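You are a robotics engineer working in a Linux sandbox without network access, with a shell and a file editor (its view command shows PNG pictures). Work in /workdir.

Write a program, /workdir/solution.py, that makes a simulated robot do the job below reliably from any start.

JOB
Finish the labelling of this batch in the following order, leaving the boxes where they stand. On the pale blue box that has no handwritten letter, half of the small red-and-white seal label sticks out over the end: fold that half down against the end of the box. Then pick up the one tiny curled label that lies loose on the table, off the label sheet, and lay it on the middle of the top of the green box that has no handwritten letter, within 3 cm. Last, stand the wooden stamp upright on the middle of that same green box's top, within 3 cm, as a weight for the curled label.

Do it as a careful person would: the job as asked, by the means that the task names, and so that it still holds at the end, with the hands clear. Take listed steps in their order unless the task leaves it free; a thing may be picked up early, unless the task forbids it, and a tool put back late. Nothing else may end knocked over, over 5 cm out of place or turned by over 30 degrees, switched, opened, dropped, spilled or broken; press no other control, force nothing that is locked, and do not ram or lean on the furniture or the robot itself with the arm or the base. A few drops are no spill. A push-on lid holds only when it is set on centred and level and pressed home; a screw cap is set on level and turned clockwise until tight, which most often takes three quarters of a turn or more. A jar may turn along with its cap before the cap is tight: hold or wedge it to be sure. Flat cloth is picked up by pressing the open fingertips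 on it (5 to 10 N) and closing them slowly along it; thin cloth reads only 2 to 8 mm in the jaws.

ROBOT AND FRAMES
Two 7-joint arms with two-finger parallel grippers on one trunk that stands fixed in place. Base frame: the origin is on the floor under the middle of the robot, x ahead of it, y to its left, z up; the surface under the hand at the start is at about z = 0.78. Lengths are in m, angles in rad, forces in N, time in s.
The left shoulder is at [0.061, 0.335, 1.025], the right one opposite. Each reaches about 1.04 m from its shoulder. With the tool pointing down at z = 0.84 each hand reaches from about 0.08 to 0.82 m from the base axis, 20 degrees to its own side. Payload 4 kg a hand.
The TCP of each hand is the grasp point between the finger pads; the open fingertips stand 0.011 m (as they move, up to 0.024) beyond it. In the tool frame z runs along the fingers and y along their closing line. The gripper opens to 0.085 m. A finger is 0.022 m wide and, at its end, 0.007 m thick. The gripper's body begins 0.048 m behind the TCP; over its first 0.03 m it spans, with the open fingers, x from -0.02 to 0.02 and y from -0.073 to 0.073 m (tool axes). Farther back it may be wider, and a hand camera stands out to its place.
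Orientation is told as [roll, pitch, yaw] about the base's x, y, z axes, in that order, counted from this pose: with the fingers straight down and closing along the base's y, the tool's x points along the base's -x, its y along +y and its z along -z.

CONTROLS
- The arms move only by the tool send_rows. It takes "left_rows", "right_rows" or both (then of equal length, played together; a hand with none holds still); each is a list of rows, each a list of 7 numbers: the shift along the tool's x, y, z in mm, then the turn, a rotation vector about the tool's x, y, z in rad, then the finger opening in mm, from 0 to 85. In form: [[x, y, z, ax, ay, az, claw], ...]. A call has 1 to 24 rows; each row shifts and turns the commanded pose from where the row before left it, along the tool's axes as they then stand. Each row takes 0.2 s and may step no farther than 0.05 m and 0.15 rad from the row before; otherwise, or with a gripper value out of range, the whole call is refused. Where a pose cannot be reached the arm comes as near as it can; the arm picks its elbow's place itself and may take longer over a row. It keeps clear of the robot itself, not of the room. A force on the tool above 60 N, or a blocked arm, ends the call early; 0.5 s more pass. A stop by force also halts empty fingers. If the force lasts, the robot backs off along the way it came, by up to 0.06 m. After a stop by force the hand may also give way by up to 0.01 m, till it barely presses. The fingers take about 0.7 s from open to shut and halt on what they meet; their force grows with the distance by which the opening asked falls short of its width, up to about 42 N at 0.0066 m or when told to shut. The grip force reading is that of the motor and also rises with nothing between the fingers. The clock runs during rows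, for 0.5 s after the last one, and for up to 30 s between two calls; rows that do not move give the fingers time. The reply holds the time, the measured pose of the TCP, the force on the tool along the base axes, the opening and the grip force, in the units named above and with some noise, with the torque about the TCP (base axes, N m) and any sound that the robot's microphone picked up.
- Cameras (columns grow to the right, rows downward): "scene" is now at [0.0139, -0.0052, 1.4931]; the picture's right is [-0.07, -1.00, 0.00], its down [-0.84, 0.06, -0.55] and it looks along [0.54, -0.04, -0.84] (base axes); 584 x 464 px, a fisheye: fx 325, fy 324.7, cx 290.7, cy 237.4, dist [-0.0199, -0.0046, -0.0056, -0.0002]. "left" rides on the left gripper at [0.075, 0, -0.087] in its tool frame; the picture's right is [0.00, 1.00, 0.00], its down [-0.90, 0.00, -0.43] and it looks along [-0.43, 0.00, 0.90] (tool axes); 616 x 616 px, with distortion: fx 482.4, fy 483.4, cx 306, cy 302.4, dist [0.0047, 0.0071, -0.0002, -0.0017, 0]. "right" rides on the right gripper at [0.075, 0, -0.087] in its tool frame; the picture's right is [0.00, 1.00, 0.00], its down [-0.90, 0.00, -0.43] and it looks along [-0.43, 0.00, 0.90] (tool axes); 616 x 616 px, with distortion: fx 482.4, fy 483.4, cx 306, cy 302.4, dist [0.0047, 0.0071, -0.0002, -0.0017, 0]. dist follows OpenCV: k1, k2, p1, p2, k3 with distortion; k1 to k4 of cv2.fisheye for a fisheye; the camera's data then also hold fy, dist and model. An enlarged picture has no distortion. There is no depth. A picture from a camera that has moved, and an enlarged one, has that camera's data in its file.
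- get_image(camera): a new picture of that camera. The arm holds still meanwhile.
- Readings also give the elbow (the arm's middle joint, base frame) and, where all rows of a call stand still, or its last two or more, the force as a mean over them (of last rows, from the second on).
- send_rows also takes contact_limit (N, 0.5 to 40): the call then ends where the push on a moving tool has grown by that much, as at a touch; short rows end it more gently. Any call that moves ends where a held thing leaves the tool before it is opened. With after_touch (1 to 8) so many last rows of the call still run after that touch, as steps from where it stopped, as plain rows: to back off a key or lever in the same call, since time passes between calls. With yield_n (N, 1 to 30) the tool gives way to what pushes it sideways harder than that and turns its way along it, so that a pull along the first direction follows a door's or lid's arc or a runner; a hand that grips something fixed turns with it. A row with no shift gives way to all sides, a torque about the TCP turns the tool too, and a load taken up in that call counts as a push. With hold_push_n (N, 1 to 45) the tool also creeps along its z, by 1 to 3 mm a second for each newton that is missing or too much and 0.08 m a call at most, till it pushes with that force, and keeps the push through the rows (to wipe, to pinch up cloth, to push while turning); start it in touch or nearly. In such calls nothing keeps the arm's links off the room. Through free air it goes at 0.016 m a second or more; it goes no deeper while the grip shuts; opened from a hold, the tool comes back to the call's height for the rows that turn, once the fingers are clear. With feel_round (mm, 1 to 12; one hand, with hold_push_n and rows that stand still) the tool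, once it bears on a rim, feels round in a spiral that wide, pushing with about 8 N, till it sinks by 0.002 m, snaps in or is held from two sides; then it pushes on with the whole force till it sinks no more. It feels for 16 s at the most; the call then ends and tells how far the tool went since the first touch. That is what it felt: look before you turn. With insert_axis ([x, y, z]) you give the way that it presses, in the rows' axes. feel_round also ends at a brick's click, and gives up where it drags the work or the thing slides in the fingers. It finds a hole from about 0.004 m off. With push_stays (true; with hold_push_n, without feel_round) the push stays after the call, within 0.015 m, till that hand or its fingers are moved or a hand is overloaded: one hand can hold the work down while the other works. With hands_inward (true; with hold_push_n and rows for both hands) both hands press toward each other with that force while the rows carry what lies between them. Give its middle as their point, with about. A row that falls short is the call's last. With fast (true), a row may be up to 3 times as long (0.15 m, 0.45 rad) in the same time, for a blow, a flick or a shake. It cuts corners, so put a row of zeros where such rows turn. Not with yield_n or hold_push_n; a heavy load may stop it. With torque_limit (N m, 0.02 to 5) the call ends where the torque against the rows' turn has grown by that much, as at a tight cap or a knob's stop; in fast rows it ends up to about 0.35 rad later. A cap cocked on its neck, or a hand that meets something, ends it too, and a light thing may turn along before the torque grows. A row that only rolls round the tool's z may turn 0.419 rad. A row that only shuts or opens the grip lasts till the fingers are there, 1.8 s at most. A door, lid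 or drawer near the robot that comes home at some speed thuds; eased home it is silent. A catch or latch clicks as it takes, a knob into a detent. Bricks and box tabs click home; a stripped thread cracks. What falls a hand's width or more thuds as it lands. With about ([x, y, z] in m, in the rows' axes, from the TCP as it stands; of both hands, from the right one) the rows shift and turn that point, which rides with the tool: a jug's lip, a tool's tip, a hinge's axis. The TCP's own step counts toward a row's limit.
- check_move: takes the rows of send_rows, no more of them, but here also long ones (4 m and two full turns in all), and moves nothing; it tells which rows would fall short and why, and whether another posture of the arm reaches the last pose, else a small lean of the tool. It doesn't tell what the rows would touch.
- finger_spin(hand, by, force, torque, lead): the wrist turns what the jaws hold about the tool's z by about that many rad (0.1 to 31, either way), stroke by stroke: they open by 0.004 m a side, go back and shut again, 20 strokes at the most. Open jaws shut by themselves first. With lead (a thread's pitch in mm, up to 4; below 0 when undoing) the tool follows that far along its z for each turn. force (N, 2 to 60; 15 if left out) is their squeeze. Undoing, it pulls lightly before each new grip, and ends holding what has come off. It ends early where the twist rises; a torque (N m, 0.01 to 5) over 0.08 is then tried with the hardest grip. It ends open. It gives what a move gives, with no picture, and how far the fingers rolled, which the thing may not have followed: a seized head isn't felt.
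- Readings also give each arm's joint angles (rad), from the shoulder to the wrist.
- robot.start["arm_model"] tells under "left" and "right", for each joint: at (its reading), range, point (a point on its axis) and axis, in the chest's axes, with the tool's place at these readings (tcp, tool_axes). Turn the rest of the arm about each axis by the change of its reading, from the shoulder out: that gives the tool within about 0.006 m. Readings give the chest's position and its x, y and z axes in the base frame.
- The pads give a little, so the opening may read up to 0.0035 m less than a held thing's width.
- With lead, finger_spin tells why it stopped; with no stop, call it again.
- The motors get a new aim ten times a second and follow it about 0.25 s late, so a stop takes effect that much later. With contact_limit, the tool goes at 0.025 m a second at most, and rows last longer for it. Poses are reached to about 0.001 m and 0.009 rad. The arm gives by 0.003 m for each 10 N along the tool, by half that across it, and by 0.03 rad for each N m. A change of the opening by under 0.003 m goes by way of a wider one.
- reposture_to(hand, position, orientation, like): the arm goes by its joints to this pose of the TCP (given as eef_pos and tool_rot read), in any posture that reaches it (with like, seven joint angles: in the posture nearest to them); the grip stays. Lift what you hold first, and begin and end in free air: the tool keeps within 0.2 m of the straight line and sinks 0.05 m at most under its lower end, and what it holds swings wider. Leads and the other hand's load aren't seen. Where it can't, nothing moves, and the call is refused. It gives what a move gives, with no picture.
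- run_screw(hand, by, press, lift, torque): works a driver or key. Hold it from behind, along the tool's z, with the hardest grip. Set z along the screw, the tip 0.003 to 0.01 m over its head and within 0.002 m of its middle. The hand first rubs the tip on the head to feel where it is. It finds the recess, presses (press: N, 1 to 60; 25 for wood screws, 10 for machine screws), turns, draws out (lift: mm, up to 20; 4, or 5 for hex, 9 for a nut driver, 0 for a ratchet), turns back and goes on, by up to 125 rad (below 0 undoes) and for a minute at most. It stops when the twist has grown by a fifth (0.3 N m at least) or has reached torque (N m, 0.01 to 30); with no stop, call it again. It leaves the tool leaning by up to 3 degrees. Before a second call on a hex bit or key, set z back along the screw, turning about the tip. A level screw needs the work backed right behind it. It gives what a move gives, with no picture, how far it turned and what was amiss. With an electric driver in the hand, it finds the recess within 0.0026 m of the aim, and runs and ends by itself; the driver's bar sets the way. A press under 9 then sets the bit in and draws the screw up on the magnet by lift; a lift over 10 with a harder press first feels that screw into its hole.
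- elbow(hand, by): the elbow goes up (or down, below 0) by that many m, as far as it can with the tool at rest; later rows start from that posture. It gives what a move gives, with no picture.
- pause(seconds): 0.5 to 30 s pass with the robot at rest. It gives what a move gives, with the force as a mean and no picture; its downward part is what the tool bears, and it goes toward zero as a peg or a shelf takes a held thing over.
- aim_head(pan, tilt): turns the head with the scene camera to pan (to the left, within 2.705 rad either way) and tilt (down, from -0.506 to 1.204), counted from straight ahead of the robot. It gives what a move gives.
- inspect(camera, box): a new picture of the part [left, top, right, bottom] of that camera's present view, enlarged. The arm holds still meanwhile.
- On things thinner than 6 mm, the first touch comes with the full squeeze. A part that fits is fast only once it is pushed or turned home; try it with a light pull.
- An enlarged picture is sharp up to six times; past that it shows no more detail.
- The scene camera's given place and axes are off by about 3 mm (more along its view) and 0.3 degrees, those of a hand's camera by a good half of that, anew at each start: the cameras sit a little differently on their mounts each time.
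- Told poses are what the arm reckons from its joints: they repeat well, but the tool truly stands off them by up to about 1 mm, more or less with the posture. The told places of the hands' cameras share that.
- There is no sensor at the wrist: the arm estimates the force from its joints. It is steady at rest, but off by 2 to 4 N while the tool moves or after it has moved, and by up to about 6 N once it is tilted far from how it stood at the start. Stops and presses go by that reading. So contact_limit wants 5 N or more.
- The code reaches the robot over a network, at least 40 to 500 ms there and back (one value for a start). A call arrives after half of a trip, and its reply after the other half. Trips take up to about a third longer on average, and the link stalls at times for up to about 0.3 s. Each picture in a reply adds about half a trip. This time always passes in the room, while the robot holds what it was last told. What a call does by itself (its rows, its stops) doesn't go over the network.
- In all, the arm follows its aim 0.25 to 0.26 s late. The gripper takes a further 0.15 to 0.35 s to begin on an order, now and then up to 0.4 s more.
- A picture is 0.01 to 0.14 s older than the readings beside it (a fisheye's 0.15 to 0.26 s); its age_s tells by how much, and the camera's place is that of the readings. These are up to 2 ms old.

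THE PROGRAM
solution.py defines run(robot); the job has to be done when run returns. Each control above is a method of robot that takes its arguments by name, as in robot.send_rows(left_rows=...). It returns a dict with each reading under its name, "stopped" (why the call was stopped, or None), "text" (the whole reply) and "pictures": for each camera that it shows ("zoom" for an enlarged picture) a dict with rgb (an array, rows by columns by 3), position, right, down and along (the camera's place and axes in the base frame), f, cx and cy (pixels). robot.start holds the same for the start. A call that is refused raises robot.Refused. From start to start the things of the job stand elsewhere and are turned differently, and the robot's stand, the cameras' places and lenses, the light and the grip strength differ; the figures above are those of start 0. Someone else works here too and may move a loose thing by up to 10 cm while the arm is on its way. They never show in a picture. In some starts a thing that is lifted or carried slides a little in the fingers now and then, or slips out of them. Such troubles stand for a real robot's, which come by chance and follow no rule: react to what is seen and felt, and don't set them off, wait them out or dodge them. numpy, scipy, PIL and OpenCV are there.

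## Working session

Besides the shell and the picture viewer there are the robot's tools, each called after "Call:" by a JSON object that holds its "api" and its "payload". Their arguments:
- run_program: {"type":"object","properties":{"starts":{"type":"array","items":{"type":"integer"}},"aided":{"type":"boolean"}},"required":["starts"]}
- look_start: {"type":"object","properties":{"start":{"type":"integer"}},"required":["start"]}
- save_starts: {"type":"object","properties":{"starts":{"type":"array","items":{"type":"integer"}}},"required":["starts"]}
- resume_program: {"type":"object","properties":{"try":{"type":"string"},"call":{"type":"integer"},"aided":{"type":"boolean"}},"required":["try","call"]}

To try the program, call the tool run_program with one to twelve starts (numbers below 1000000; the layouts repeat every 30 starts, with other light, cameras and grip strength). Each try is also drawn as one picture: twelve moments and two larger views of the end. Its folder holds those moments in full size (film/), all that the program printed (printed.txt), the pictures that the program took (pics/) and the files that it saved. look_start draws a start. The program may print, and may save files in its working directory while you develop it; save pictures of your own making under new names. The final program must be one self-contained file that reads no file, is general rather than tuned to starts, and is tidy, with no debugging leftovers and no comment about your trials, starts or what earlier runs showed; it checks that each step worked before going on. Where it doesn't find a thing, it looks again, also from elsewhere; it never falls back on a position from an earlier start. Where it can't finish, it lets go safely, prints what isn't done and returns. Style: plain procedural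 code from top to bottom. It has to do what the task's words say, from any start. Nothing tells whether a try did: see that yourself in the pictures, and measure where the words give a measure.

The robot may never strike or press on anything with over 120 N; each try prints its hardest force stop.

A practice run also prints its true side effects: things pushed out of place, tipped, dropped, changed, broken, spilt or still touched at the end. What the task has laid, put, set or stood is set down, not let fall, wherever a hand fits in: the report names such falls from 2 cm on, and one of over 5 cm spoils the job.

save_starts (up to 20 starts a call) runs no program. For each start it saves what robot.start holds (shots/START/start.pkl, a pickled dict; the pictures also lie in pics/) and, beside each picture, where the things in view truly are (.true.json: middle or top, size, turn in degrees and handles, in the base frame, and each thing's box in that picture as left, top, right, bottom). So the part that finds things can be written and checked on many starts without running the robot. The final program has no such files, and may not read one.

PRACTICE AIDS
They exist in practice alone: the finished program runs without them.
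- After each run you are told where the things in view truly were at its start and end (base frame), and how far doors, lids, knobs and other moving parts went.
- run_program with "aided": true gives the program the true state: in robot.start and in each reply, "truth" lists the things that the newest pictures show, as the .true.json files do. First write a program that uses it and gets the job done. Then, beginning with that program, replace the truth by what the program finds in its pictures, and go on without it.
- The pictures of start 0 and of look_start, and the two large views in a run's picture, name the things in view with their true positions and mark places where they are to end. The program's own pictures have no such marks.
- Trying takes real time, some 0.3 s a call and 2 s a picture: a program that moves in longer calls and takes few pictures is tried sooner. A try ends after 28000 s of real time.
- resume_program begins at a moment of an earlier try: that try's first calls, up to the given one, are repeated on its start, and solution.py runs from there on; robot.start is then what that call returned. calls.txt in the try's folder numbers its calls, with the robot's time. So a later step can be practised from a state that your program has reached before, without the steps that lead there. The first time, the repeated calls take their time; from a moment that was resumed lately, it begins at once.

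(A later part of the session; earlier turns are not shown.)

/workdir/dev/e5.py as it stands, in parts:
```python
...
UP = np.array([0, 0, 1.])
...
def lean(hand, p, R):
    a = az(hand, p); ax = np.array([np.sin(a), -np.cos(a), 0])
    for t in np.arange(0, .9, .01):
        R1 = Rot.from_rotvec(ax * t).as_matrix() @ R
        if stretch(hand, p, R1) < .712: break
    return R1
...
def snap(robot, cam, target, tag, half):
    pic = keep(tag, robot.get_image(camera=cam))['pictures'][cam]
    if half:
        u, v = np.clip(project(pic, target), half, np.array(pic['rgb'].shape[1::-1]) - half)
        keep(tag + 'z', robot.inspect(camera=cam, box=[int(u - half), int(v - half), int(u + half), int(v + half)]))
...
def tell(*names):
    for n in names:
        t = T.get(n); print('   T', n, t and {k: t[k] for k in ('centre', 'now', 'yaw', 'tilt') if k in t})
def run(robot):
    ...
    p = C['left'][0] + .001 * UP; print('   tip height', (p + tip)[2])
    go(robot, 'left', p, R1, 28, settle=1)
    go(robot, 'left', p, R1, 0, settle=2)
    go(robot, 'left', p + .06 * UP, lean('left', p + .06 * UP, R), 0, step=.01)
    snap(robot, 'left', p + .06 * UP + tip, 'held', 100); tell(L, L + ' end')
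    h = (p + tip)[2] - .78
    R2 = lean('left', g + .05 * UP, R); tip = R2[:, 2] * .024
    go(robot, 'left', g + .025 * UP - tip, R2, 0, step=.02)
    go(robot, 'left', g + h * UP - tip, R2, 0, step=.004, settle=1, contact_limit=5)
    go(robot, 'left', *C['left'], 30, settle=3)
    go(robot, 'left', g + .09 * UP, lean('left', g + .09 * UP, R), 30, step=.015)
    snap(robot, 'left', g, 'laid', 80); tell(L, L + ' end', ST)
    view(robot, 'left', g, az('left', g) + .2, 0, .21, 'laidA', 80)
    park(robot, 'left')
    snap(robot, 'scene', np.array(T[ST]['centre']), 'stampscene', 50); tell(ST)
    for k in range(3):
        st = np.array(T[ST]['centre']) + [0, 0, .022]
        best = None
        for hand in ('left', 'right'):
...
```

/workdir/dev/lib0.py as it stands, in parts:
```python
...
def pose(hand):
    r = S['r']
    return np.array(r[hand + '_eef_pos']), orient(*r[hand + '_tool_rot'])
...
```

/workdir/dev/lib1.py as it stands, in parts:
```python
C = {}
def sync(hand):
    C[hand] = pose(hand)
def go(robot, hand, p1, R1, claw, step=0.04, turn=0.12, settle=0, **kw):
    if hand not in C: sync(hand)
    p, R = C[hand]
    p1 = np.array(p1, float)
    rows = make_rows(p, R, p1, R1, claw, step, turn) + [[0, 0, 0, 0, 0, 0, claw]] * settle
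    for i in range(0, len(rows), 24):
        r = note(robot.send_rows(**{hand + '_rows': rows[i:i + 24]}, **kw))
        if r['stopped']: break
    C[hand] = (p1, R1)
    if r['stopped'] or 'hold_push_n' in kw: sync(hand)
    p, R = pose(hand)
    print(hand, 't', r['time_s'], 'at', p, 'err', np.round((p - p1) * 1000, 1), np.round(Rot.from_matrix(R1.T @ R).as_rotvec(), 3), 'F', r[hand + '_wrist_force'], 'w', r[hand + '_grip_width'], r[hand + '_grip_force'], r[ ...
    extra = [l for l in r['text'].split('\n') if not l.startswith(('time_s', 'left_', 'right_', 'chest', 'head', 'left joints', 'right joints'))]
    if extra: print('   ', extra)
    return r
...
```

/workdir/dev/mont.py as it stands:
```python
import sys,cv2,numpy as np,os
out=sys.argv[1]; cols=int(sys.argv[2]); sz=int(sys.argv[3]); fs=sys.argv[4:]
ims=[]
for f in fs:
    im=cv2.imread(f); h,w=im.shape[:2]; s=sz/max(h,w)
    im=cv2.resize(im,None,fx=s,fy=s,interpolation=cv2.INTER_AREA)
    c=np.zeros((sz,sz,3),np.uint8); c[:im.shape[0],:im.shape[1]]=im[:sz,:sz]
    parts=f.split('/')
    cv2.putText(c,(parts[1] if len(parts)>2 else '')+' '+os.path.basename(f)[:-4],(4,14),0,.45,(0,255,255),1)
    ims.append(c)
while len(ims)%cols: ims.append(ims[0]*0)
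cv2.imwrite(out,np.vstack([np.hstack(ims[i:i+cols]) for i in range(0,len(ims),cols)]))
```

```bash
cd /workdir; grep -v '^    \[' runs/009_start5/printed.txt | sed -n '3,44p' | cut -c1-150; python3 - <<'E'
import json,glob
for s in (5,2):
  last=None
  for f in sorted(glob.glob(f'runs/009_start{s}/[0-9]*.json')):
    t=[x for x in json.load(open(f))['truth'] if x['name'].startswith('face of')][0]
    if (t['top'],t['yaw'])!=last: print(f,t['top'],t['yaw']); last=(t['top'],t['yaw'])
E
```

```text
left t 3.7 at [0.3599 0.4801 1.1007] err [-0.1  0.1  0.7] [0.    0.    0.001] F [0.0, -0.3, 1.6] w 0.0851 0.1 None
right t 5.5 at [ 0.3596 -0.4803  1.1005] err [-0.4 -0.3  0.5] [-0.005 -0.002  0.006] F [-0.5, -1.1, 0.6] w 0.0851 0.0 None
right t 10.2 at [ 0.7044 -0.2502  1.0525] err [-0.4 -0.5 -0.2] [ 0.002 -0.     0.   ] F [0.1, -0.7, 3.1] w 0.0851 0.1 None
right t 12.0 at [ 0.7736 -0.308   0.9703] err [-0.1 -0.6  0.3] [-0.002  0.    -0.   ] F [-1.5, -0.9, 2.4] w 0.0851 0.0 None
right t 15.1 at [ 0.7741 -0.3367  0.9699] err [-0.4 -0.5 -0.1] [ 0.    -0.002  0.001] F [-1.7, -1.7, 3.9] w 0.0851 0.1 None
right t 16.7 at [ 0.7804 -0.3241  0.96  ] err [-0.2 -0.9  0.6] [-0.003  0.    -0.002] F [-0.7, -1.8, 2.5] w 0.0 22.3 None
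right t 17.9 at [ 0.7856 -0.3233  0.9324] err [ 0.1 -0.5  0. ] [-0.006  0.    -0.004] F [-1.4, -0.8, 3.7] w 0.0 22.8 None
right t 19.5 at [ 0.8098 -0.3208  0.932 ] err [-0.6 -0.2 -0.4] [-0.006  0.    -0.004] F [-2.8, -2.5, 4.6] w 0.0 22.8 None
right t 21.5 at [ 0.8098 -0.321   0.9294] err [-0.6 -0.4  5. ] [-0.006  0.    -0.004] F [-0.6, -1.6, 4.8] w 0.0 18.4 stopped in row 8 (right hand): th
right t 24.3 at [ 0.8063 -0.3205  0.9694] err [0.8 0.5 0. ] [ 0.006 -0.002  0.002] F [-1.4, -0.7, 1.3] w 0.0 22.6 None
right t 25.8 at [ 0.7745 -0.3355  0.9689] err [ 0.   0.7 -1.1] [ 0.008 -0.002  0.006] F [-1.8, -1.4, 4.2] w 0.0851 0.1 None
   T seal end of the loosely sealed speaker box {'centre': [0.81, -0.321, 0.903], 'now': 90.0}
   T curled stray label {'centre': [0.738, 0.078, 0.78], 'yaw': 115.0, 'tilt': 0}
   T rubber stamp {'centre': [0.501, -0.324, 0.819], 'yaw': -90.0, 'tilt': 0}
right t 27.5 at [ 0.6736 -0.3349  1.0492] err [-0.9  1.3 -0.8] [ 0.011 -0.004  0.008] F [-2.4, -0.5, 3.5] w 0.0851 0.1 None
right t 29.8 at [ 0.359  -0.4766  1.0999] err [-1.   3.4 -0.1] [ 0.002 -0.007  0.006] F [-1.5, -0.8, 2.2] w 0.0851 0.1 None
left t 33.8 at [ 6.477e-01 -3.000e-04  9.948e-01] err [-1.  -0.7  0.5] [-0.002  0.001  0.001] F [1.4, 0.7, 0.7] w 0.0851 0.2 None
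   T curled stray label {'centre': [0.738, 0.078, 0.78], 'yaw': 115.0, 'tilt': 0}
   T rubber stamp {'centre': [0.501, -0.324, 0.819], 'yaw': -90.0, 'tilt': 0}
left t 35.5 at [0.7159 0.0814 0.882 ] err [-0.9 -0.   0.5] [ 0.    -0.003  0.001] F [0.2, 0.2, 1.2] w 0.0851 0.0 None
left t 38.3 at [0.7132 0.0508 0.8774] err [-0.5 -0.1  0.2] [ 0.005  0.003 -0.001] F [-0.4, -0.9, 0.8] w 0.0851 0.1 None
   T curled stray label {'centre': [0.738, 0.078, 0.78], 'yaw': 115.0, 'tilt': 0}
   T rubber stamp {'centre': [0.501, -0.324, 0.819], 'yaw': -90.0, 'tilt': 0}
left t 41.3 at [0.7419 0.0789 0.8801] err [-0.2 -1.   0.1] [-0.003  0.001  0.001] F [-0.6, 0.7, 0.5] w 0.0277 0.1 None
left t 43.1 at [0.7399 0.0799 0.8143] err [-0.4 -0.7  0.4] [ 0.004 -0.003  0.004] F [0.4, -0.6, 0.3] w 0.0277 0.1 None
left t 45.4 at [0.7398 0.0798 0.8051] err [-0.5 -0.8  6.2] [ 0.001 -0.005  0.004] F [-0.1, 0.2, 2.0] w 0.0277 0.1 stopped in row 8 (left hand): the fo
   tip height 0.7821767590487372
left t 46.4 at [0.7398 0.0798 0.8061] err [0. 0. 0.] [-0.002  0.004  0.003] F [0.6, 0.3, 1.1] w 0.0277 0.0 None
left t 48.2 at [0.7401 0.0799 0.8061] err [0.3 0.1 0. ] [-0.001  0.004  0.003] F [2.0, 0.6, 0.8] w 0.0003 19.9 None
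left t 50.2 at [0.7401 0.08   0.8663] err [0.3 0.2 0.2] [-0.004  0.007  0.002] F [0.2, -1.0, 0.5] w 0.0003 19.5 None
   T curled stray label {'centre': [0.738, 0.078, 0.84], 'yaw': 115.0, 'tilt': 7}
   T curled stray label end {'centre': [0.742, 0.08, 0.845], 'now': -91.6}
left t 52.3 at [ 0.7135 -0.018   0.8646] err [ 0.9  0.2 -0.1] [-0.002  0.008 -0.002] F [1.7, -0.4, 0.1] w 0.0003 19.4 None
left t 54.3 at [ 0.7131 -0.0181  0.8422] err [0.5 0.1 0.3] [-0.002  0.008 -0.002] F [2.2, 0.3, 1.8] w 0.0003 19.8 None
left t 56.1 at [ 0.7131 -0.0183  0.8415] err [ 0.5 -0.1 -0.4] [-0.002  0.006 -0.002] F [0.0, -0.2, -0.1] w 0.03 0.1 None
left t 57.6 at [ 0.7164 -0.0199  0.9055] err [ 0.4  0.1 -0.5] [ 0.001  0.001 -0.001] F [0.0, -0.3, 1.2] w 0.03 0.1 None
   T curled stray label {'centre': [0.707, -0.023, 0.816], 'yaw': 116.0, 'tilt': 0}
   T curled stray label end {'centre': [0.711, -0.022, 0.82], 'now': -97.9}
   T rubber stamp {'centre': [0.501, -0.324, 0.819], 'yaw': -90.0, 'tilt': 0}
left t 62.7 at [ 0.6897 -0.0114  0.9158] err [-0.   0.6 -0.3] [ 0.007 -0.004 -0.002] F [-0.4, -1.4, -0.4] w 0.0851 0.1 None
left t 66.7 at [0.3583 0.4807 1.0961] err [-1.7  0.7 -3.9] [ 0.01  -0.002 -0.003] F [0.2, 0.8, -0.2] w 0.0851 0.0 None
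   T rubber stamp {'centre': [0.501, -0.324, 0.819], 'yaw': -90.0, 'tilt': 0}
runs/009_start5/00_scene.json [0.716, -0.02, 0.816] 2.0
runs/009_start5/21_laid.json [0.709, -0.023, 0.816] 3.0
runs/009_start2/00_scene.json [0.716, 0.18, 0.816] 2.0
runs/009_start2/21_laid.json [0.718, 0.181, 0.816] 3.0
```

```bash
cd /workdir; python3 - <<'E'
s=open('dev/lib1.py').read()
s=s.replace("""    if r['stopped'] or 'hold_push_n' in kw: sync(hand)
""","""    m, Rm = pose(hand)
    if r['stopped']:
        u = (p1 - p) / max(np.linalg.norm(p1 - p), 1e-9)
        C[hand] = (p + u * ((m - p) @ u), R1)
    if np.linalg.norm(m - C[hand][0]) > (.0015 if settle else .005): C[hand] = (m, C[hand][1])
    if Rot.from_matrix(Rm.T @ R1).magnitude() > .02: sync(hand)
""").replace("if extra: print('   ', extra)","if extra and not r['stopped']: print('   ', extra)")
s="""LOGF = open('log.txt', 'w')
import builtins
def print(*a): builtins.print(*a, file=LOGF, flush=True)
"""+s
open('dev/lib1.py','w').write(s)
s=open('dev/e5.py').read()
s=s.replace("""    go(robot, 'left', g + h * UP - tip, R2, 0, step=.004, settle=1, contact_limit=5)
    go(robot, 'left', *C['left'], 30, settle=3)
""","""    go(robot, 'left', g + (h + .002) * UP - tip, R2, 0, step=.004, settle=1, contact_limit=5)
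    snap(robot, 'left', g, 'down', None); tell(L, G)
    go(robot, 'left', *C['left'], 6, settle=2)
    snap(robot, 'left', g, 'open1', None); tell(L, G)
    go(robot, 'left', C['left'][0] + .002 * UP, R2, 24, settle=2)
    snap(robot, 'left', g, 'open2', None); tell(L, G)
""").replace("('centre', 'now', 'yaw', 'tilt')","('centre', 'top', 'now', 'yaw', 'tilt')").replace("lean('left', g + .09 * UP, R), 30","lean('left', g + .09 * UP, R), 24")
open('dev/e5.py','w').write(s)
E
cat dev/lib0.py dev/lib1.py dev/e5.py > solution.py
```

```text
(no output)
```

Call:
{"api": "run_program", "payload": {"starts": [36,37,40,46,50,54,63,72,108], "aided": true}}

```text
start 36: the program ran to its end; ended at 110 s after 79 calls; force stops 0; side effects: none; picture: runs/010_start36/film.png
truly, at the start (base frame, m): seal end of the loosely sealed speaker box middle [0.807, -0.321, 0.907], turned to 22.0 degrees (shut 0.0, open 90.0); curled stray label middle [0.738, 0.078, 0.78], turned 115.0 degrees; face of the half-sealed charger box top [0.716, -0.02, 0.816], turned 2.0 degrees; rubber stamp middle [0.462, -0.06, 0.819], turned -90.0 degrees; rear flap of the half-sealed charger box middle [0.713, 0.054, 0.796], turned to 0.0 degrees (shut 0.0, open 70.0); half-sealed charger box middle [0.716, -0.02, 0.798], turned 2.0 degrees; curled stray label end middle [0.744, 0.081, 0.784], turned to -64.0 degrees (shut 0.0, open 90.0); flap of the half-sealed charger box middle [0.719, -0.094, 0.797], turned to 0.0 degrees (shut 0.0, open 70.0); seal label middle [0.805, -0.321, 0.899], turned 95.0 degrees; label sheet middle [0.806, 0.125, 0.78], turned -83.0 degrees
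truly, at the end (base frame, m): curled stray label middle [0.713, -0.021, 0.816], turned 116.0 degrees; face of the half-sealed charger box top [0.716, -0.02, 0.816], turned 2.0 degrees; rubber stamp middle [0.72, -0.018, 0.855], turned -82.0 degrees
truly, parts that move: seal end of the loosely sealed speaker box turns from 0 (shut) to 90 (open) degrees: 22 at the start, 22 to 90.4 on the way, 90.2 at the end; rear flap of the half-sealed charger box turns from 0 (shut) to 70 (open) degrees: 0 at the start, 0 to 0 on the way, 0 at the end; curled stray label end turns from 0 (shut) to 90 (open) degrees: -64 at the start, -92.7 to 0.5 on the way, 0.1 at the end; flap of the half-sealed charger box turns from 0 (shut) to 70 (open) degrees: 0 at the start, 0 to 0 on the way, 0 at the end; seal end of the sealed speaker box marked f turns from 0 (shut) to 90 (open) degrees: 90 at the start, 90 to 90 on the way, 90 at the end; flap of the sealed speaker box marked f turns from 0 (shut) to 70 (open) degrees: -0 at the start, -0 to -0 on the way, -0 at the end; flap of the loosely sealed speaker box turns from 0 (shut) to 70 (open) degrees: -0 at the start, -0 to -0 on the way, 0 at the end; flap of the sealed speaker box marked d turns from 0 (shut) to 70 (open) degrees: 0 at the start, 0 to 0 on the way, 0 at the end

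start 37: the program ran to its end; ended at 92 s after 79 calls; force stops 0; side effects: none; picture: runs/010_start37/film.png
truly, at the start (base frame, m): seal end of the loosely sealed speaker box middle [0.657, -0.321, 0.907], turned to 22.0 degrees (shut 0.0, open 90.0); curled stray label middle [0.588, 0.078, 0.78], turned 115.0 degrees; face of the half-sealed charger box top [0.566, -0.02, 0.816], turned 2.0 degrees; rubber stamp middle [0.335, -0.109, 0.819], turned -90.0 degrees; seal label middle [0.655, -0.321, 0.899], turned 95.0 degrees; flap of the loosely sealed speaker box middle [0.657, -0.322, 0.874], turned to -0.0 degrees (shut 0.0, open 70.0); seal label middle [0.657, -0.319, 0.837], turned 96.0 degrees; rear flap of the half-sealed charger box middle [0.563, 0.054, 0.796], turned to 0.0 degrees (shut 0.0, open 70.0); half-sealed charger box middle [0.566, -0.02, 0.798], turned 2.0 degrees; flap of the sealed speaker box marked f middle [0.658, -0.231, 0.874], turned to -0.0 degrees (shut 0.0, open 70.0); flap of the sealed speaker box marked e middle [0.658, -0.316, 0.812], turned to 0.0 degrees (shut 0.0, open 70.0); curled stray label end middle [0.594, 0.081, 0.784], turned to -64.0 degrees (shut 0.0, open 90.0); loosely sealed speaker box middle [0.722, -0.316, 0.872], turned -85.0 degrees; pocket speaker middle [0.728, -0.316, 0.867], turned -85.0 degrees; flap of the sealed speaker box marked d middle [0.659, -0.23, 0.812], turned to 0.0 degrees (shut 0.0, open 70.0); label sheet middle [0.656, 0.125, 0.78], turned -83.0 degrees
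truly, at the end (base frame, m): curled stray label middle [0.563, -0.021, 0.816], turned 115.0 degrees; face of the half-sealed charger box top [0.566, -0.02, 0.816], turned 2.0 degrees; rubber stamp middle [0.569, -0.017, 0.855], turned -76.0 degrees; flap of the loosely sealed speaker box middle [0.657, -0.322, 0.874], turned to 0.0 degrees (shut 0.0, open 70.0); flap of the sealed speaker box marked e middle [0.658, -0.316, 0.812], turned to 0.0 degrees (shut 0.0, open 70.0); flap of the sealed speaker box marked f middle [0.658, -0.231, 0.874], turned to -0.0 degrees (shut 0.0, open 70.0)
truly, parts that move: seal end of the loosely sealed speaker box turns from 0 (shut) to 90 (open) degrees: 22 at the start, 22 to 90.1 on the way, 90 at the end; flap of the loosely sealed speaker box turns from 0 (shut) to 70 (open) degrees: -0 at the start, -0 to -0 on the way, 0 at the end; rear flap of the half-sealed charger box turns from 0 (shut) to 70 (open) degrees: 0 at the start, 0 to 0 on the way, 0 at the end; flap of the sealed speaker box marked f turns from 0 (shut) to 70 (open) degrees: -0 at the start, -0 to -0 on the way, -0 at the end; flap of the sealed speaker box marked e turns from 0 (shut) to 70 (open) degrees: 0 at the start, 0 to 0 on the way, 0 at the end; curled stray label end turns from 0 (shut) to 90 (open) degrees: -64 at the start, -93.2 to -0 on the way, -0.1 at the end; flap of the sealed speaker box marked d turns from 0 (shut) to 70 (open) degrees: 0 at the start, 0 to 0 on the way, 0 at the end; seal end of the sealed speaker box marked f turns from 0 (shut) to 90 (open) degrees: 90 at the start, 90 to 90 on the way, 90 at the end

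start 40: the program ran to its end; ended at 92 s after 79 calls; force stops 0; side effects: none; picture: runs/010_start40/film.png
truly, at the start (base frame, m): seal end of the loosely sealed speaker box middle [0.807, -0.271, 0.907], turned to 22.0 degrees (shut 0.0, open 90.0); curled stray label middle [0.738, 0.128, 0.78], turned 115.0 degrees; face of the half-sealed charger box top [0.716, 0.03, 0.816], turned 2.0 degrees; rubber stamp middle [0.757, -0.223, 0.819], turned -90.0 degrees; rear flap of the half-sealed charger box middle [0.713, 0.104, 0.796], turned to 0.0 degrees (shut 0.0, open 70.0); half-sealed charger box middle [0.716, 0.03, 0.798], turned 2.0 degrees; seal label middle [0.805, -0.271, 0.899], turned 95.0 degrees; flap of the loosely sealed speaker box middle [0.807, -0.272, 0.874], turned to -0.0 degrees (shut 0.0, open 70.0); curled stray label end middle [0.744, 0.131, 0.784], turned to -64.0 degrees (shut 0.0, open 90.0); seal label middle [0.807, -0.182, 0.899], turned 94.0 degrees; seal end of the sealed speaker box marked f middle [0.811, -0.182, 0.903], turned to 90.0 degrees (shut 0.0, open 90.0); flap of the half-sealed charger box middle [0.719, -0.044, 0.797], turned to 0.0 degrees (shut 0.0, open 70.0); flap of the sealed speaker box marked f middle [0.808, -0.181, 0.874], turned to -0.0 degrees (shut 0.0, open 70.0); seal label middle [0.807, -0.269, 0.837], turned 96.0 degrees; seal label middle [0.807, -0.179, 0.837], turned 97.0 degrees
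truly, at the end (base frame, m): curled stray label middle [0.715, 0.03, 0.816], turned 114.0 degrees; face of the half-sealed charger box top [0.716, 0.03, 0.816], turned 2.0 degrees; rubber stamp middle [0.718, 0.031, 0.855], turned -70.0 degrees
truly, parts that move: seal end of the loosely sealed speaker box turns from 0 (shut) to 90 (open) degrees: 22 at the start, 22 to 90.3 on the way, 90.3 at the end; rear flap of the half-sealed charger box turns from 0 (shut) to 70 (open) degrees: 0 at the start, 0 to 0 on the way, 0 at the end; flap of the loosely sealed speaker box turns from 0 (shut) to 70 (open) degrees: -0 at the start, -0 to -0 on the way, -0 at the end; curled stray label end turns from 0 (shut) to 90 (open) degrees: -64 at the start, -91.9 to -0.1 on the way, -0.2 at the end; seal end of the sealed speaker box marked f turns from 0 (shut) to 90 (open) degrees: 90 at the start, 90 to 90 on the way, 90 at the end; flap of the half-sealed charger box turns from 0 (shut) to 70 (open) degrees: 0 at the start, 0 to 0 on the way, 0 at the end; flap of the sealed speaker box marked f turns from 0 (shut) to 70 (open) degrees: -0 at the start, -0 to -0 on the way, -0 at the end; flap of the sealed speaker box marked d turns from 0 (shut) to 70 (open) degrees: 0 at the start, 0 to 0 on the way, 0 at the end

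start 46: the program ran to its end; ended at 106 s after 79 calls; force stops 0; side effects: none; picture: runs/010_start46/film.png
truly, at the start (base frame, m): curled stray label middle [0.638, 0.128, 0.78], turned 115.0 degrees; face of the half-sealed charger box top [0.616, 0.03, 0.816], turned 2.0 degrees; rubber stamp middle [0.61, -0.116, 0.819], turned -90.0 degrees; half-sealed charger box middle [0.616, 0.03, 0.798], turned 2.0 degrees
truly, at the end (base frame, m): curled stray label middle [0.615, 0.029, 0.816], turned 116.0 degrees; face of the half-sealed charger box top [0.616, 0.03, 0.816], turned 2.0 degrees; rubber stamp middle [0.622, 0.031, 0.855], turned -74.0 degrees
truly, parts that move: seal end of the loosely sealed speaker box turns from 0 (shut) to 90 (open) degrees: 22 at the start, 22 to 90.4 on the way, 90.3 at the end; seal end of the sealed speaker box marked f turns from 0 (shut) to 90 (open) degrees: 90 at the start, 90 to 90 on the way, 90 at the end; flap of the sealed speaker box marked f turns from 0 (shut) to 70 (open) degrees: -0 at the start, -0 to -0 on the way, -0 at the end; flap of the loosely sealed speaker box turns from 0 (shut) to 70 (open) degrees: -0 at the start, -0 to -0 on the way, -0 at the end; flap of the sealed speaker box marked d turns from 0 (shut) to 70 (open) degrees: 0 at the start, 0 to 0 on the way, 0 at the end; flap of the sealed speaker box marked e turns from 0 (shut) to 70 (open) degrees: 0 at the start, 0 to 0 on the way, 0 at the end; curled stray label end turns from 0 (shut) to 90 (open) degrees: -64 at the start, -89.4 to -0.2 on the way, -0.2 at the end; flap of the sealed charger box marked c turns from 0 (shut) to 70 (open) degrees: 0 at the start, 0 to 0 on the way, 0 at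 the end

start 50: the program ran to its end; ended at 123 s after 79 calls; force stops 0; side effects: none; picture: runs/010_start50/film.png
truly, at the start (base frame, m): curled stray label middle [0.588, 0.279, 0.78], turned 115.0 degrees; face of the half-sealed charger box top [0.566, 0.18, 0.816], turned 2.0 degrees; rubber stamp middle [0.532, 0.014, 0.819], turned -90.0 degrees; rear flap of the half-sealed charger box middle [0.563, 0.254, 0.796], turned to 0.0 degrees (shut 0.0, open 70.0); half-sealed charger box middle [0.566, 0.18, 0.798], turned 2.0 degrees; curled stray label end middle [0.594, 0.281, 0.784], turned to -64.0 degrees (shut 0.0, open 90.0); label sheet middle [0.656, 0.325, 0.78], turned -83.0 degrees; flap of the sealed charger box marked c middle [0.652, 0.079, 0.832], turned to 0.0 degrees (shut 0.0, open 70.0); second strip of backing paper middle [0.688, 0.329, 0.78], turned to -4.0 degrees (shut 0.0, open 100.0); end of the label in the eighth column of the first middle [0.704, 0.298, 0.781], turned to -0.0 degrees (shut 0.0, open 90.0); end of the label in the sixth column of the first  middle [0.7, 0.325, 0.781], turned to -0.0 degrees (shut 0.0, open 90.0); end of the label in the ninth column of the first  middle [0.706, 0.285, 0.781], turned to -0.0 degrees (shut 0.0, open 90.0); end of the label in the fifth column of the first  middle [0.699, 0.338, 0.781], turned to -0.0 degrees (shut 0.0, open 90.0); end of the label in the tenth column of the first  middle [0.707, 0.271, 0.781], turned to -0.0 degrees (shut 0.0, open 90.0); end of the label in the fourth column of the first middle [0.697, 0.351, 0.781], turned to -0.0 degrees (shut 0.0, open 90.0); end of the label in the third column of the first  middle [0.695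, 0.365, 0.781], turned to -0.0 degrees (shut 0.0, open 90.0)
truly, at the end (base frame, m): curled stray label middle [0.57, 0.124, 0.816], turned 166.0 degrees; face of the half-sealed charger box top [0.566, 0.18, 0.816], turned 2.0 degrees; rubber stamp middle [0.532, 0.014, 0.819], turned -90.0 degrees
truly, parts that move: rear flap of the half-sealed charger box turns from 0 (shut) to 70 (open) degrees: 0 at the start, 0 to 0 on the way, 0 at the end; curled stray label end turns from 0 (shut) to 90 (open) degrees: -64 at the start, -92.5 to -64 on the way, -92.5 at the end; flap of the sealed charger box marked c turns from 0 (shut) to 70 (open) degrees: 0 at the start, 0 to 0 on the way, 0 at the end; second strip of backing paper turns from 0 (shut) to 100 (open) degrees: -4 at the start, -4 to -4 on the way, -4 at the end; end of the label in the eighth column of the first turns from 0 (shut) to 90 (open) degrees: -0 at the start, -0 to -0 on the way, -0 at the end; end of the label in the sixth column of the first  turns from 0 (shut) to 90 (open) degrees: -0 at the start, -0 to -0 on the way, -0 at the end; end of the label in the ninth column of the first  turns from 0 (shut) to 90 (open) degrees: -0 at the start, -0 to -0 on the way, -0 at the end; end of the label in the fifth column of the first  turns from 0 (shut) to 90 (open) degrees: -0 at the start, -0 to -0 on the way, -0 at the end

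start 54: the program ran to its end; ended at 97 s after 81 calls; force stops 0; side effects: none; picture: runs/010_start54/film.png
truly, at the start (base frame, m): curled stray label middle [0.588, 0.278, 0.78], turned 115.0 degrees; face of the half-sealed charger box top [0.566, 0.18, 0.816], turned 2.0 degrees; rubber stamp middle [0.372, 0.154, 0.819], turned -90.0 degrees; half-sealed charger box middle [0.566, 0.18, 0.798], turned 2.0 degrees; curled stray label end middle [0.594, 0.281, 0.784], turned to -64.0 degrees (shut 0.0, open 90.0); flap of the sealed charger box marked c middle [0.652, 0.078, 0.832], turned to 0.0 degrees (shut 0.0, open 70.0); seal label middle [0.648, 0.092, 0.82], turned -83.0 degrees; seal end of the sealed charger box marked b middle [0.651, 0.081, 0.816], turned to 90.3 degrees (shut 0.0, open 90.0); seal label middle [0.646, 0.081, 0.811], turned 97.0 degrees; flap of the sealed charger box marked b middle [0.648, 0.081, 0.799], turned to 0.0 degrees (shut 0.0, open 70.0); flap of the sealed speaker box marked f middle [0.658, -0.031, 0.874], turned to -0.0 degrees (shut 0.0, open 70.0); label sheet middle [0.656, 0.325, 0.78], turned -83.0 degrees; sealed charger box marked c middle [0.725, 0.087, 0.833], turned -84.0 degrees; end of the label in the tenth column of the first  middle [0.707, 0.271, 0.781], turned to -0.0 degrees (shut 0.0, open 90.0); second strip of backing paper middle [0.688, 0.329, 0.78], turned to -4.0 degrees (shut 0.0, open 100.0); end of the label in the ninth column of the first  middle [0.706, 0.284, 0.781], turned to -0.0 degrees (shut 0.0, open 90.0)
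truly, at the end (base frame, m): curled stray label middle [0.565, 0.18, 0.816], turned 115.0 degrees; face of the half-sealed charger box top [0.566, 0.18, 0.816], turned 2.0 degrees; rubber stamp middle [0.534, 0.175, 0.855], turned -93.0 degrees; curled stray label end middle [0.568, 0.182, 0.82], turned to -92.4 degrees (shut 0.0, open 90.0); half-sealed charger box middle [0.566, 0.18, 0.798], turned 2.0 degrees; label sheet middle [0.656, 0.325, 0.78], turned -83.0 degrees; flap of the half-sealed charger box middle [0.569, 0.106, 0.797], turned to 0.0 degrees (shut 0.0, open 70.0); second strip of backing paper middle [0.688, 0.329, 0.78], turned to -4.0 degrees (shut 0.0, open 100.0); seal label middle [0.571, 0.104, 0.785], turned 2.0 degrees; end of the label in the third column of the first  middle [0.695, 0.365, 0.781], turned to -0.0 degrees (shut 0.0, open 90.0); end of the label in the fourth column of the first middle [0.697, 0.351, 0.781], turned to -0.0 degrees (shut 0.0, open 90.0); end of the label in the second column of the first middle [0.694, 0.378, 0.781], turned to -0.0 degrees (shut 0.0, open 90.0); end of the label in the fifth column of the first  middle [0.699, 0.338, 0.781], turned to -0.0 degrees (shut 0.0, open 90.0); end of the label in the sixth column of the first  middle [0.701, 0.325, 0.781], turned to -0.0 degrees (shut 0.0, open 90.0); end of the label in the eighth column of the first middle [0.704, 0.298, 0.781], turned to -0.0 degrees (shut 0.0, open 90.0); label in the third column of the first row middle [0.704, 0.366, 0.781], turned -83.0 degrees
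truly, parts that move: curled stray label end turns from 0 (shut) to 90 (open) degrees: -64 at the start, -92.4 to -64 on the way, -92.4 at the end; flap of the sealed charger box marked c turns from 0 (shut) to 70 (open) degrees: 0 at the start, 0 to 0 on the way, 0 at the end; seal end of the sealed charger box marked b turns from 0 (shut) to 90 (open) degrees: 90.3 at the start, 90.3 to 90.3 on the way, 90.3 at the end; flap of the sealed charger box marked b turns from 0 (shut) to 70 (open) degrees: 0 at the start, 0 to 0 on the way, 0 at the end; flap of the sealed speaker box marked f turns from 0 (shut) to 70 (open) degrees: -0 at the start, -0 to -0 on the way, -0 at the end; end of the label in the tenth column of the first  turns from 0 (shut) to 90 (open) degrees: -0 at the start, -0 to -0 on the way, -0 at the end; second strip of backing paper turns from 0 (shut) to 100 (open) degrees: -4 at the start, -4 to -4 on the way, -4 at the end; end of the label in the ninth column of the first  turns from 0 (shut) to 90 (open) degrees: -0 at the start, -0 to -0 on the way, -0 at the end

start 63: the program ran to its end; ended at 108 s after 79 calls; force stops 0; side effects: none; picture: runs/010_start63/film.png
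truly, at the start (base frame, m): seal end of the loosely sealed speaker box middle [0.707, -0.221, 0.907], turned to 22.0 degrees (shut 0.0, open 90.0); curled stray label middle [0.638, 0.179, 0.78], turned 115.0 degrees; face of the half-sealed charger box top [0.616, 0.08, 0.816], turned 2.0 degrees; rubber stamp middle [0.502, 0.075, 0.819], turned -90.0 degrees; rear flap of the half-sealed charger box middle [0.613, 0.154, 0.796], turned to 0.0 degrees (shut 0.0, open 70.0); half-sealed charger box middle [0.616, 0.08, 0.798], turned 2.0 degrees; seal label middle [0.705, -0.221, 0.899], turned 95.0 degrees; seal label middle [0.707, -0.132, 0.899], turned 94.0 degrees; seal end of the sealed speaker box marked f middle [0.711, -0.132, 0.903], turned to 90.0 degrees (shut 0.0, open 90.0); curled stray label end middle [0.644, 0.181, 0.784], turned to -64.0 degrees (shut 0.0, open 90.0); flap of the loosely sealed speaker box middle [0.707, -0.222, 0.874], turned to -0.0 degrees (shut 0.0, open 70.0); flap of the half-sealed charger box middle [0.619, 0.006, 0.797], turned to 0.0 degrees (shut 0.0, open 70.0); flap of the sealed speaker box marked f middle [0.708, -0.131, 0.874], turned to -0.0 degrees (shut 0.0, open 70.0); seal label middle [0.707, -0.218, 0.837], turned 96.0 degrees; seal label middle [0.707, -0.129, 0.837], turned 97.0 degrees; flap of the sealed speaker box marked e middle [0.708, -0.216, 0.812], turned to 0.0 degrees (shut 0.0, open 70.0)
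truly, at the end (base frame, m): face of the half-sealed charger box top [0.616, 0.08, 0.816], turned 2.0 degrees; rubber stamp middle [0.622, 0.081, 0.855], turned -103.0 degrees
truly, parts that move: seal end of the loosely sealed speaker box turns from 0 (shut) to 90 (open) degrees: 22 at the start, 22 to 90.6 on the way, 90.3 at the end; rear flap of the half-sealed charger box turns from 0 (shut) to 70 (open) degrees: 0 at the start, 0 to 0 on the way, 0 at the end; seal end of the sealed speaker box marked f turns from 0 (shut) to 90 (open) degrees: 90 at the start, 90 to 90 on the way, 90 at the end; curled stray label end turns from 0 (shut) to 90 (open) degrees: -64 at the start, -96.1 to 0 on the way, -0.1 at the end; flap of the loosely sealed speaker box turns from 0 (shut) to 70 (open) degrees: -0 at the start, -0 to -0 on the way, -0 at the end; flap of the half-sealed charger box turns from 0 (shut) to 70 (open) degrees: 0 at the start, 0 to 0 on the way, 0 at the end; flap of the sealed speaker box marked f turns from 0 (shut) to 70 (open) degrees: -0 at the start, -0 to -0 on the way, -0 at the end; flap of the sealed speaker box marked e turns from 0 (shut) to 70 (open) degrees: 0 at the start, 0 to 0 on the way, 0 at the end

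start 72: the program ran to its end; ended at 100 s after 79 calls; force stops 0; side effects: none; picture: runs/010_start72/film.png
truly, at the start (base frame, m): seal end of the loosely sealed speaker box middle [0.707, -0.271, 0.907], turned to 22.0 degrees (shut 0.0, open 90.0); curled stray label middle [0.638, 0.128, 0.78], turned 115.0 degrees; face of the half-sealed charger box top [0.616, 0.03, 0.816], turned 2.0 degrees; rubber stamp middle [0.474, -0.236, 0.819], turned -90.0 degrees; seal label middle [0.705, -0.271, 0.899], turned 95.0 degrees; seal label middle [0.707, -0.182, 0.899], turned 94.0 degrees; seal end of the sealed speaker box marked f middle [0.711, -0.182, 0.903], turned to 90.0 degrees (shut 0.0, open 90.0); flap of the loosely sealed speaker box middle [0.707, -0.272, 0.874], turned to -0.0 degrees (shut 0.0, open 70.0); flap of the sealed speaker box marked f middle [0.708, -0.181, 0.874], turned to -0.0 degrees (shut 0.0, open 70.0); seal label middle [0.707, -0.269, 0.837], turned 96.0 degrees; seal label middle [0.707, -0.179, 0.837], turned 97.0 degrees; flap of the sealed speaker box marked e middle [0.708, -0.266, 0.812], turned to 0.0 degrees (shut 0.0, open 70.0); flap of the sealed speaker box marked d middle [0.709, -0.18, 0.812], turned to 0.0 degrees (shut 0.0, open 70.0); loosely sealed speaker box middle [0.772, -0.266, 0.872], turned -85.0 degrees; pocket speaker middle [0.778, -0.266, 0.867], turned -85.0 degrees; sealed speaker box marked f middle [0.773, -0.176, 0.872], turned -86.0 degrees
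truly, at the end (base frame, m): curled stray label middle [0.616, 0.029, 0.816], turned 115.0 degrees; face of the half-sealed charger box top [0.616, 0.03, 0.816], turned 2.0 degrees; rubber stamp middle [0.622, 0.032, 0.855], turned -70.0 degrees
truly, parts that move: seal end of the loosely sealed speaker box turns from 0 (shut) to 90 (open) degrees: 22 at the start, 22 to 90.2 on the way, 90.2 at the end; seal end of the sealed speaker box marked f turns from 0 (shut) to 90 (open) degrees: 90 at the start, 90 to 90 on the way, 90 at the end; flap of the loosely sealed speaker box turns from 0 (shut) to 70 (open) degrees: -0 at the start, -0 to -0 on the way, -0 at the end; flap of the sealed speaker box marked f turns from 0 (shut) to 70 (open) degrees: -0 at the start, -0 to -0 on the way, -0 at the end; flap of the sealed speaker box marked e turns from 0 (shut) to 70 (open) degrees: 0 at the start, 0 to 0 on the way, 0 at the end; flap of the sealed speaker box marked d turns from 0 (shut) to 70 (open) degrees: 0 at the start, 0 to 0 on the way, 0 at the end; rear flap of the half-sealed charger box turns from 0 (shut) to 70 (open) degrees: 0 at the start, 0 to 0 on the way, 0 at the end; curled stray label end turns from 0 (shut) to 90 (open) degrees: -64 at the start, -91.8 to -0.1 on the way, -0.1 at the end

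start 108: the program ran to its end; ended at 113 s after 79 calls; force stops 0; side effects: none; picture: runs/010_start108/film.png
truly, at the start (base frame, m): seal end of the loosely sealed speaker box middle [0.707, -0.321, 0.907], turned to 22.0 degrees (shut 0.0, open 90.0); curled stray label middle [0.638, 0.079, 0.78], turned 115.0 degrees; face of the half-sealed charger box top [0.616, -0.02, 0.816], turned 2.0 degrees; rubber stamp middle [0.517, -0.154, 0.819], turned -90.0 degrees; seal label middle [0.705, -0.321, 0.899], turned 95.0 degrees; flap of the loosely sealed speaker box middle [0.707, -0.322, 0.874], turned to -0.0 degrees (shut 0.0, open 70.0); seal label middle [0.707, -0.318, 0.837], turned 96.0 degrees; rear flap of the half-sealed charger box middle [0.613, 0.054, 0.796], turned to 0.0 degrees (shut 0.0, open 70.0); flap of the sealed speaker box marked f middle [0.708, -0.231, 0.874], turned to -0.0 degrees (shut 0.0, open 70.0); flap of the sealed speaker box marked e middle [0.708, -0.316, 0.812], turned to 0.0 degrees (shut 0.0, open 70.0); half-sealed charger box middle [0.616, -0.02, 0.798], turned 2.0 degrees; curled stray label end middle [0.644, 0.081, 0.784], turned to -64.0 degrees (shut 0.0, open 90.0); loosely sealed speaker box middle [0.772, -0.316, 0.872], turned -85.0 degrees; pocket speaker middle [0.778, -0.316, 0.867], turned -85.0 degrees; flap of the sealed speaker box marked d middle [0.709, -0.23, 0.812], turned to 0.0 degrees (shut 0.0, open 70.0); sealed speaker box marked f middle [0.773, -0.226, 0.872], turned -86.0 degrees
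truly, at the end (base frame, m): curled stray label middle [0.614, -0.021, 0.816], turned 114.0 degrees; face of the half-sealed charger box top [0.616, -0.02, 0.816], turned 2.0 degrees; rubber stamp middle [0.62, -0.019, 0.855], turned -78.0 degrees; flap of the loosely sealed speaker box middle [0.707, -0.322, 0.874], turned to -0.0 degrees (shut 0.0, open 70.0)
truly, parts that move: seal end of the loosely sealed speaker box turns from 0 (shut) to 90 (open) degrees: 22 at the start, 22 to 90.2 on the way, 90.1 at the end; flap of the loosely sealed speaker box turns from 0 (shut) to 70 (open) degrees: -0 at the start, -0 to -0 on the way, -0 at the end; rear flap of the half-sealed charger box turns from 0 (shut) to 70 (open) degrees: 0 at the start, 0 to 0 on the way, 0 at the end; flap of the sealed speaker box marked f turns from 0 (shut) to 70 (open) degrees: -0 at the start, -0 to -0 on the way, -0 at the end; flap of the sealed speaker box marked e turns from 0 (shut) to 70 (open) degrees: 0 at the start, 0 to 0 on the way, 0 at the end; curled stray label end turns from 0 (shut) to 90 (open) degrees: -64 at the start, -90.2 to 0 on the way, -0.2 at the end; flap of the sealed speaker box marked d turns from 0 (shut) to 70 (open) degrees: 0 at the start, 0 to 0 on the way, 0 at the end; flap of the sealed charger box marked c turns from 0 (shut) to 70 (open) degrees: 0 at the start, 0 to 0 on the way, 0 at the end
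```

```bash
cd /workdir; echo 50; sed -n '3,200p' runs/010_start50/log.txt | sed 's/np.float64//g; s/F \[[^]]*\]//' | cut -c1-170 | awk 'NR<=4 || NR>=21' | head -50 | grep -v "T rubber\|T face"; echo; echo 54; tail -n 22 runs/010_start54/log.txt | sed 's/np.float64//g' | cut -c1-260
```

```text
50
left t 2.7 at [0.3608 0.4796 1.1005] err [ 0.8 -0.4  0.5] [-0.002 -0.004  0.001]  w 0.0852 0.0 None
right t 7.3 at [ 0.3598 -0.4801  1.1   ] err [-0.2 -0.1  0. ] [ 0.002 -0.002  0.003]  w 0.0852 0.1 None
right t 14.9 at [ 0.5382 -0.0865  1.0553] err [-16.6 -36.8   2.6] [0.001 0.021 0.013]  w 0.0852 0.0 None
    ['right hand out of reach, approached as far as the arm can: row 12 (row 12: joint 6, 7 at its end (1 is at the shoulder); short by 0.041 m and 0.035 rad)']
left t 48.3 at [0.5734 0.2774 0.8829] err [ 0.6 -0.1  0.3] [0.002 0.    0.002]  w 0.0852 0.1 None
left t 52.4 at [0.5818 0.2657 0.8831] err [0.8 0.3 0.5] [-0.002 -0.005  0.   ]  w 0.0852 0.0 None
   T curled stray label {'centre': [0.588, 0.279, 0.78], 'yaw': 115.0, 'tilt': 0}
left t 56.4 at [0.5924 0.281  0.8807] err [0.3 0.1 0.7] [ 0.005 -0.005 -0.002]  w 0.0284 0.1 None
left t 59.5 at [0.5924 0.2814 0.8143] err [0.3 0.5 0.3] [ 0.004 -0.005 -0.002]  w 0.0284 0.0 None
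left t 61.9 at [0.5928 0.2817 0.804 ] err [0.7 0.8 5. ] [ 0.004 -0.005  0.   ]  w 0.0284 0.1 stopped in row 8 (left hand): the force on the tool changed by as much as was
   tip height 0.781
left t 63.2 at [0.593  0.2816 0.805 ] err [0.9 0.7 0. ] [ 0.005 -0.005 -0.002]  w 0.0284 0.1 None
left t 65.3 at [0.5928 0.2811 0.8049] err [ 0.7  0.2 -0.1] [ 0.005 -0.005  0.   ]  w 0.0003 32.2 None
left t 67.4 at [0.592  0.2814 0.8646] err [-0.1  0.5 -0.4] [ 0.005 -0.005 -0.002]  w 0.0003 32.5 None
   T curled stray label {'centre': [0.588, 0.279, 0.84], 'yaw': 115.0, 'tilt': 2}
   T curled stray label end {'centre': [0.592, 0.28, 0.844], 'now': -90.2}
left t 70.8 at [0.5672 0.1805 0.8648] err [ 1.2  0.5 -0.2] [ 0.005 -0.003 -0.002]  w 0.0003 32.6 None
left t 73.1 at [0.5667 0.1802 0.8421] err [ 0.7  0.2 -0.9] [0.003 0.    0.   ]  w 0.0003 31.9 None
   T curled stray label {'centre': [0.563, 0.178, 0.818], 'yaw': 115.0, 'tilt': 2}
left t 75.7 at [0.5668 0.1803 0.8422] err [ 0.8  0.3 -0.8] [0.003 0.    0.   ]  w 0.006 0.1 None
   T curled stray label {'centre': [0.566, 0.179, 0.816], 'yaw': 115.0, 'tilt': 0}
left t 77.8 at [0.5667 0.1806 0.8447] err [ 0.7  0.6 -0.3] [0.003 0.    0.   ]  w 0.024 0.0 None
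   T curled stray label {'centre': [0.566, 0.179, 0.816], 'yaw': 115.0, 'tilt': 0}
left t 80.4 at [0.5663 0.1803 0.905 ] err [ 0.3  0.3 -1. ] [0.003 0.    0.   ]  w 0.024 0.1 None
   T curled stray label {'centre': [0.566, 0.179, 0.816], 'yaw': 115.0, 'tilt': 0}
   T curled stray label end {'centre': [0.569, 0.181, 0.82], 'now': -92.5}
left t 86.3 at [0.5512 0.1822 0.9178] err [ 0.4  0.8 -0.8] [-0.005 -0.002  0.002]  w 0.0852 0.1 None
left t 90.5 at [0.36   0.4803 1.0987] err [ 0.   0.3 -1.3] [0.    0.    0.003]  w 0.0852 0.1 None
((0.30986660170746294), 'left', (-0.25), (-0.2), (-0.29363109799111425))
left t 95.7 at [0.4831 0.0254 1.038 ] err [ 0.8  1.3 -1.6] [-0.004  0.    -0.003]  w 0.06 0.0 None
left t 98.4 at [0.5141 0.0201 0.9169] err [ 1.5  2.2 -1.6] [-0.004  0.002 -0.005]  w 0.06 0.1 None
left t 101.1 at [0.5186 0.0199 0.8949] err [-12.2   5.7  49.1] [-0.001 -0.    -0.003]  w 0.06 0.0 None
    ['left hand out of reach, approached as far as the arm can: row 2 (row 2: joint 1 at its end (1 is at the shoulder); short by 0.008 m and 0.0 rad)']
left t 103.0 at [0.5204 0.0186 0.8871] err [-10.4   4.4  41.3] [ 0.007 -0.001 -0.001]  w 0.0 32.8 None
    ['left hand out of reach, approached as far as the arm can: row 1 (row 1: joint 1 at its end (1 is at the shoulder); short by 0.017 m and 0.0 rad)']
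left t 104.6 at [0.5313 0.0165 0.8957] err [ 0.5  2.3 -0.1] [ 0.007 -0.001 -0.002]  w 0.0 33.1 None
left t 108.2 at [0.5602 0.1771 0.8954] err [-0.1 -0.1 -0.4] [ 0.002 -0.001 -0.003]  w 0.0 32.6 None
left t 110.9 at [0.5706 0.1826 0.8823] err [-0.6  0.3 -1.5] [ 0.002 -0.001 -0.004]  w 0.0 32.9 None
left t 113.0 at [0.5715 0.1824 0.8743] err [ 0.3  0.1 -1.5] [ 0.001 -0.001 -0.004]  w 0.0 32.8 None

54
left t 72.3 at [0.3218 0.165  1.0394] err [-0.5  0.9 -0.2] [-0.002 -0.003 -0.001] F [1.9, 0.2, -0.1] w 0.0605 0.2 None
   T rubber stamp {'centre': [0.372, 0.154, 0.819], 'yaw': -90.0, 'tilt': 0}
left t 74.8 at [0.3522 0.1583 0.9185] err [-0.4  0.4 -0. ] [-0.002 -0.005 -0.001] F [1.2, 1.2, -1.3] w 0.0605 0.1 None
   T rubber stamp {'centre': [0.372, 0.154, 0.819], 'yaw': -90.0, 'tilt': 0}
left t 77.0 at [0.3699 0.1551 0.8448] err [-0.9  0.9 -1. ] [-0.004 -0.003 -0.001] F [2.5, 0.1, -1.0] w 0.0605 0.1 None
left t 78.8 at [0.3717 0.1537 0.8464] err [ 0.9 -0.5  0.6] [-0.004 -0.003 -0.001] F [1.3, 0.8, 0.2] w 0.0304 43.4 None
left t 80.2 at [0.3715 0.1534 0.8971] err [ 0.7 -0.8  1.3] [-0.002 -0.005 -0.001] F [2.0, -0.1, -0.7] w 0.0307 43.6 None
   T rubber stamp {'centre': [0.372, 0.153, 0.869], 'yaw': -90.0, 'tilt': 0}
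left t 82.4 at [0.493  0.1668 0.8968] err [-66.3 -11.4   1. ] [-0.023 -0.005 -0.036] F [-0.2, -0.2, -2.1] w 0.0307 43.6 None
    ['left hand out of reach, approached as far as the arm can: row 7 (row 7: joint 3, 7 at its end (1 is at the shoulder); short by 0.011 m and 0.017 rad)']
   T rubber stamp {'centre': [0.493, 0.167, 0.869], 'yaw': -93.0, 'tilt': 1}
left t 86.7 at [0.5205 0.1708 0.8926] err [-49.7 -12.5   8.8] [-0.052 -0.005 -0.038] F [1.6, 0.1, -1.5] w 0.0304 43.8 None
left t 91.0 at [0.5331 0.1726 0.888 ] err [-37.1 -10.7  12.2] [-0.06  -0.004 -0.036] F [3.0, 0.2, -0.5] w 0.0307 43.5 None
left t 92.9 at [0.533  0.1726 0.888 ] err [-0.1  0.   0. ] [0. 0. 0.] F [3.3, 0.2, -0.4] w 0.0601 0.0 None
left t 94.4 at [0.5293 0.1716 0.8958] err [ 17.5  -7.4 -79.4] [-0.06  -0.004 -0.036] F [3.5, 0.8, -0.7] w 0.0601 0.1 None
    ['left hand out of reach, approached as far as the arm can: row 1 (row 1: joint 3, 7 at its end (1 is at the shoulder); short by 0.009 m and 0.017 rad)']
   T curled stray label {'centre': [0.565, 0.18, 0.816], 'yaw': 115.0, 'tilt': 0}
   T curled stray label end {'centre': [0.568, 0.182, 0.82], 'now': -92.4}
   T rubber stamp {'centre': [0.534, 0.175, 0.855], 'yaw': -93.0, 'tilt': 0}
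[0.566 0.18  0.816]
left t 96.6 at [0.4425 0.3294 1.0014] err [  82.5 -150.6  -98.6] [ 0.014 -0.135  0.359] F [0.3, 1.0, -0.8] w 0.0853 0.0 None
    ['left hand out of reach, approached as far as the arm can: row 6 (row 6: joint 1, 7 at its end (1 is at the shoulder); short by 0.014 m and 0.017 rad)']
```

```bash
cd /workdir; ls runs/010_start36/*.png | xargs -n1 basename | tr '\n' ' '; python3 dev/mont.py v/a.png 5 380 runs/009_start5/00_scene.png runs/009_start28/02_tile.png runs/010_start37/01_tile.png runs/010_start54/03_tile.png runs/010_start63/02_tile.png runs/010_start36/05_sealfarz.png runs/010_start46/09_sealBz.png runs/010_start46/11_sealdonez.png runs/010_start40/12_green.png runs/010_start72/18_labCz.png
```

```text
00_scene.png 01_tile.png 02_tile.png 03_tile.png 04_sealfar.png 05_sealfarz.png 06_sealA.png 07_sealAz.png 08_sealB.png 09_sealBz.png 10_sealdone.png 11_sealdonez.png 12_green.png 13_labA.png 14_labAz.png 15_labB.png 16_labBz.png 17_labC.png 18_labCz.png 19_held.png 20_heldz.png 21_down.png 22_open1.png 23_open2.png 24_laid.png 25_laidz.png 26_laidA.png 27_laidAz.png 28_stampscene.png 29_stampscenez.png 30_stampfar.png 31_stampnear.png 32_stampheld.png 33_stampover.png 34_stampdone.png 35_end.png 36_endz.png film.png 
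```

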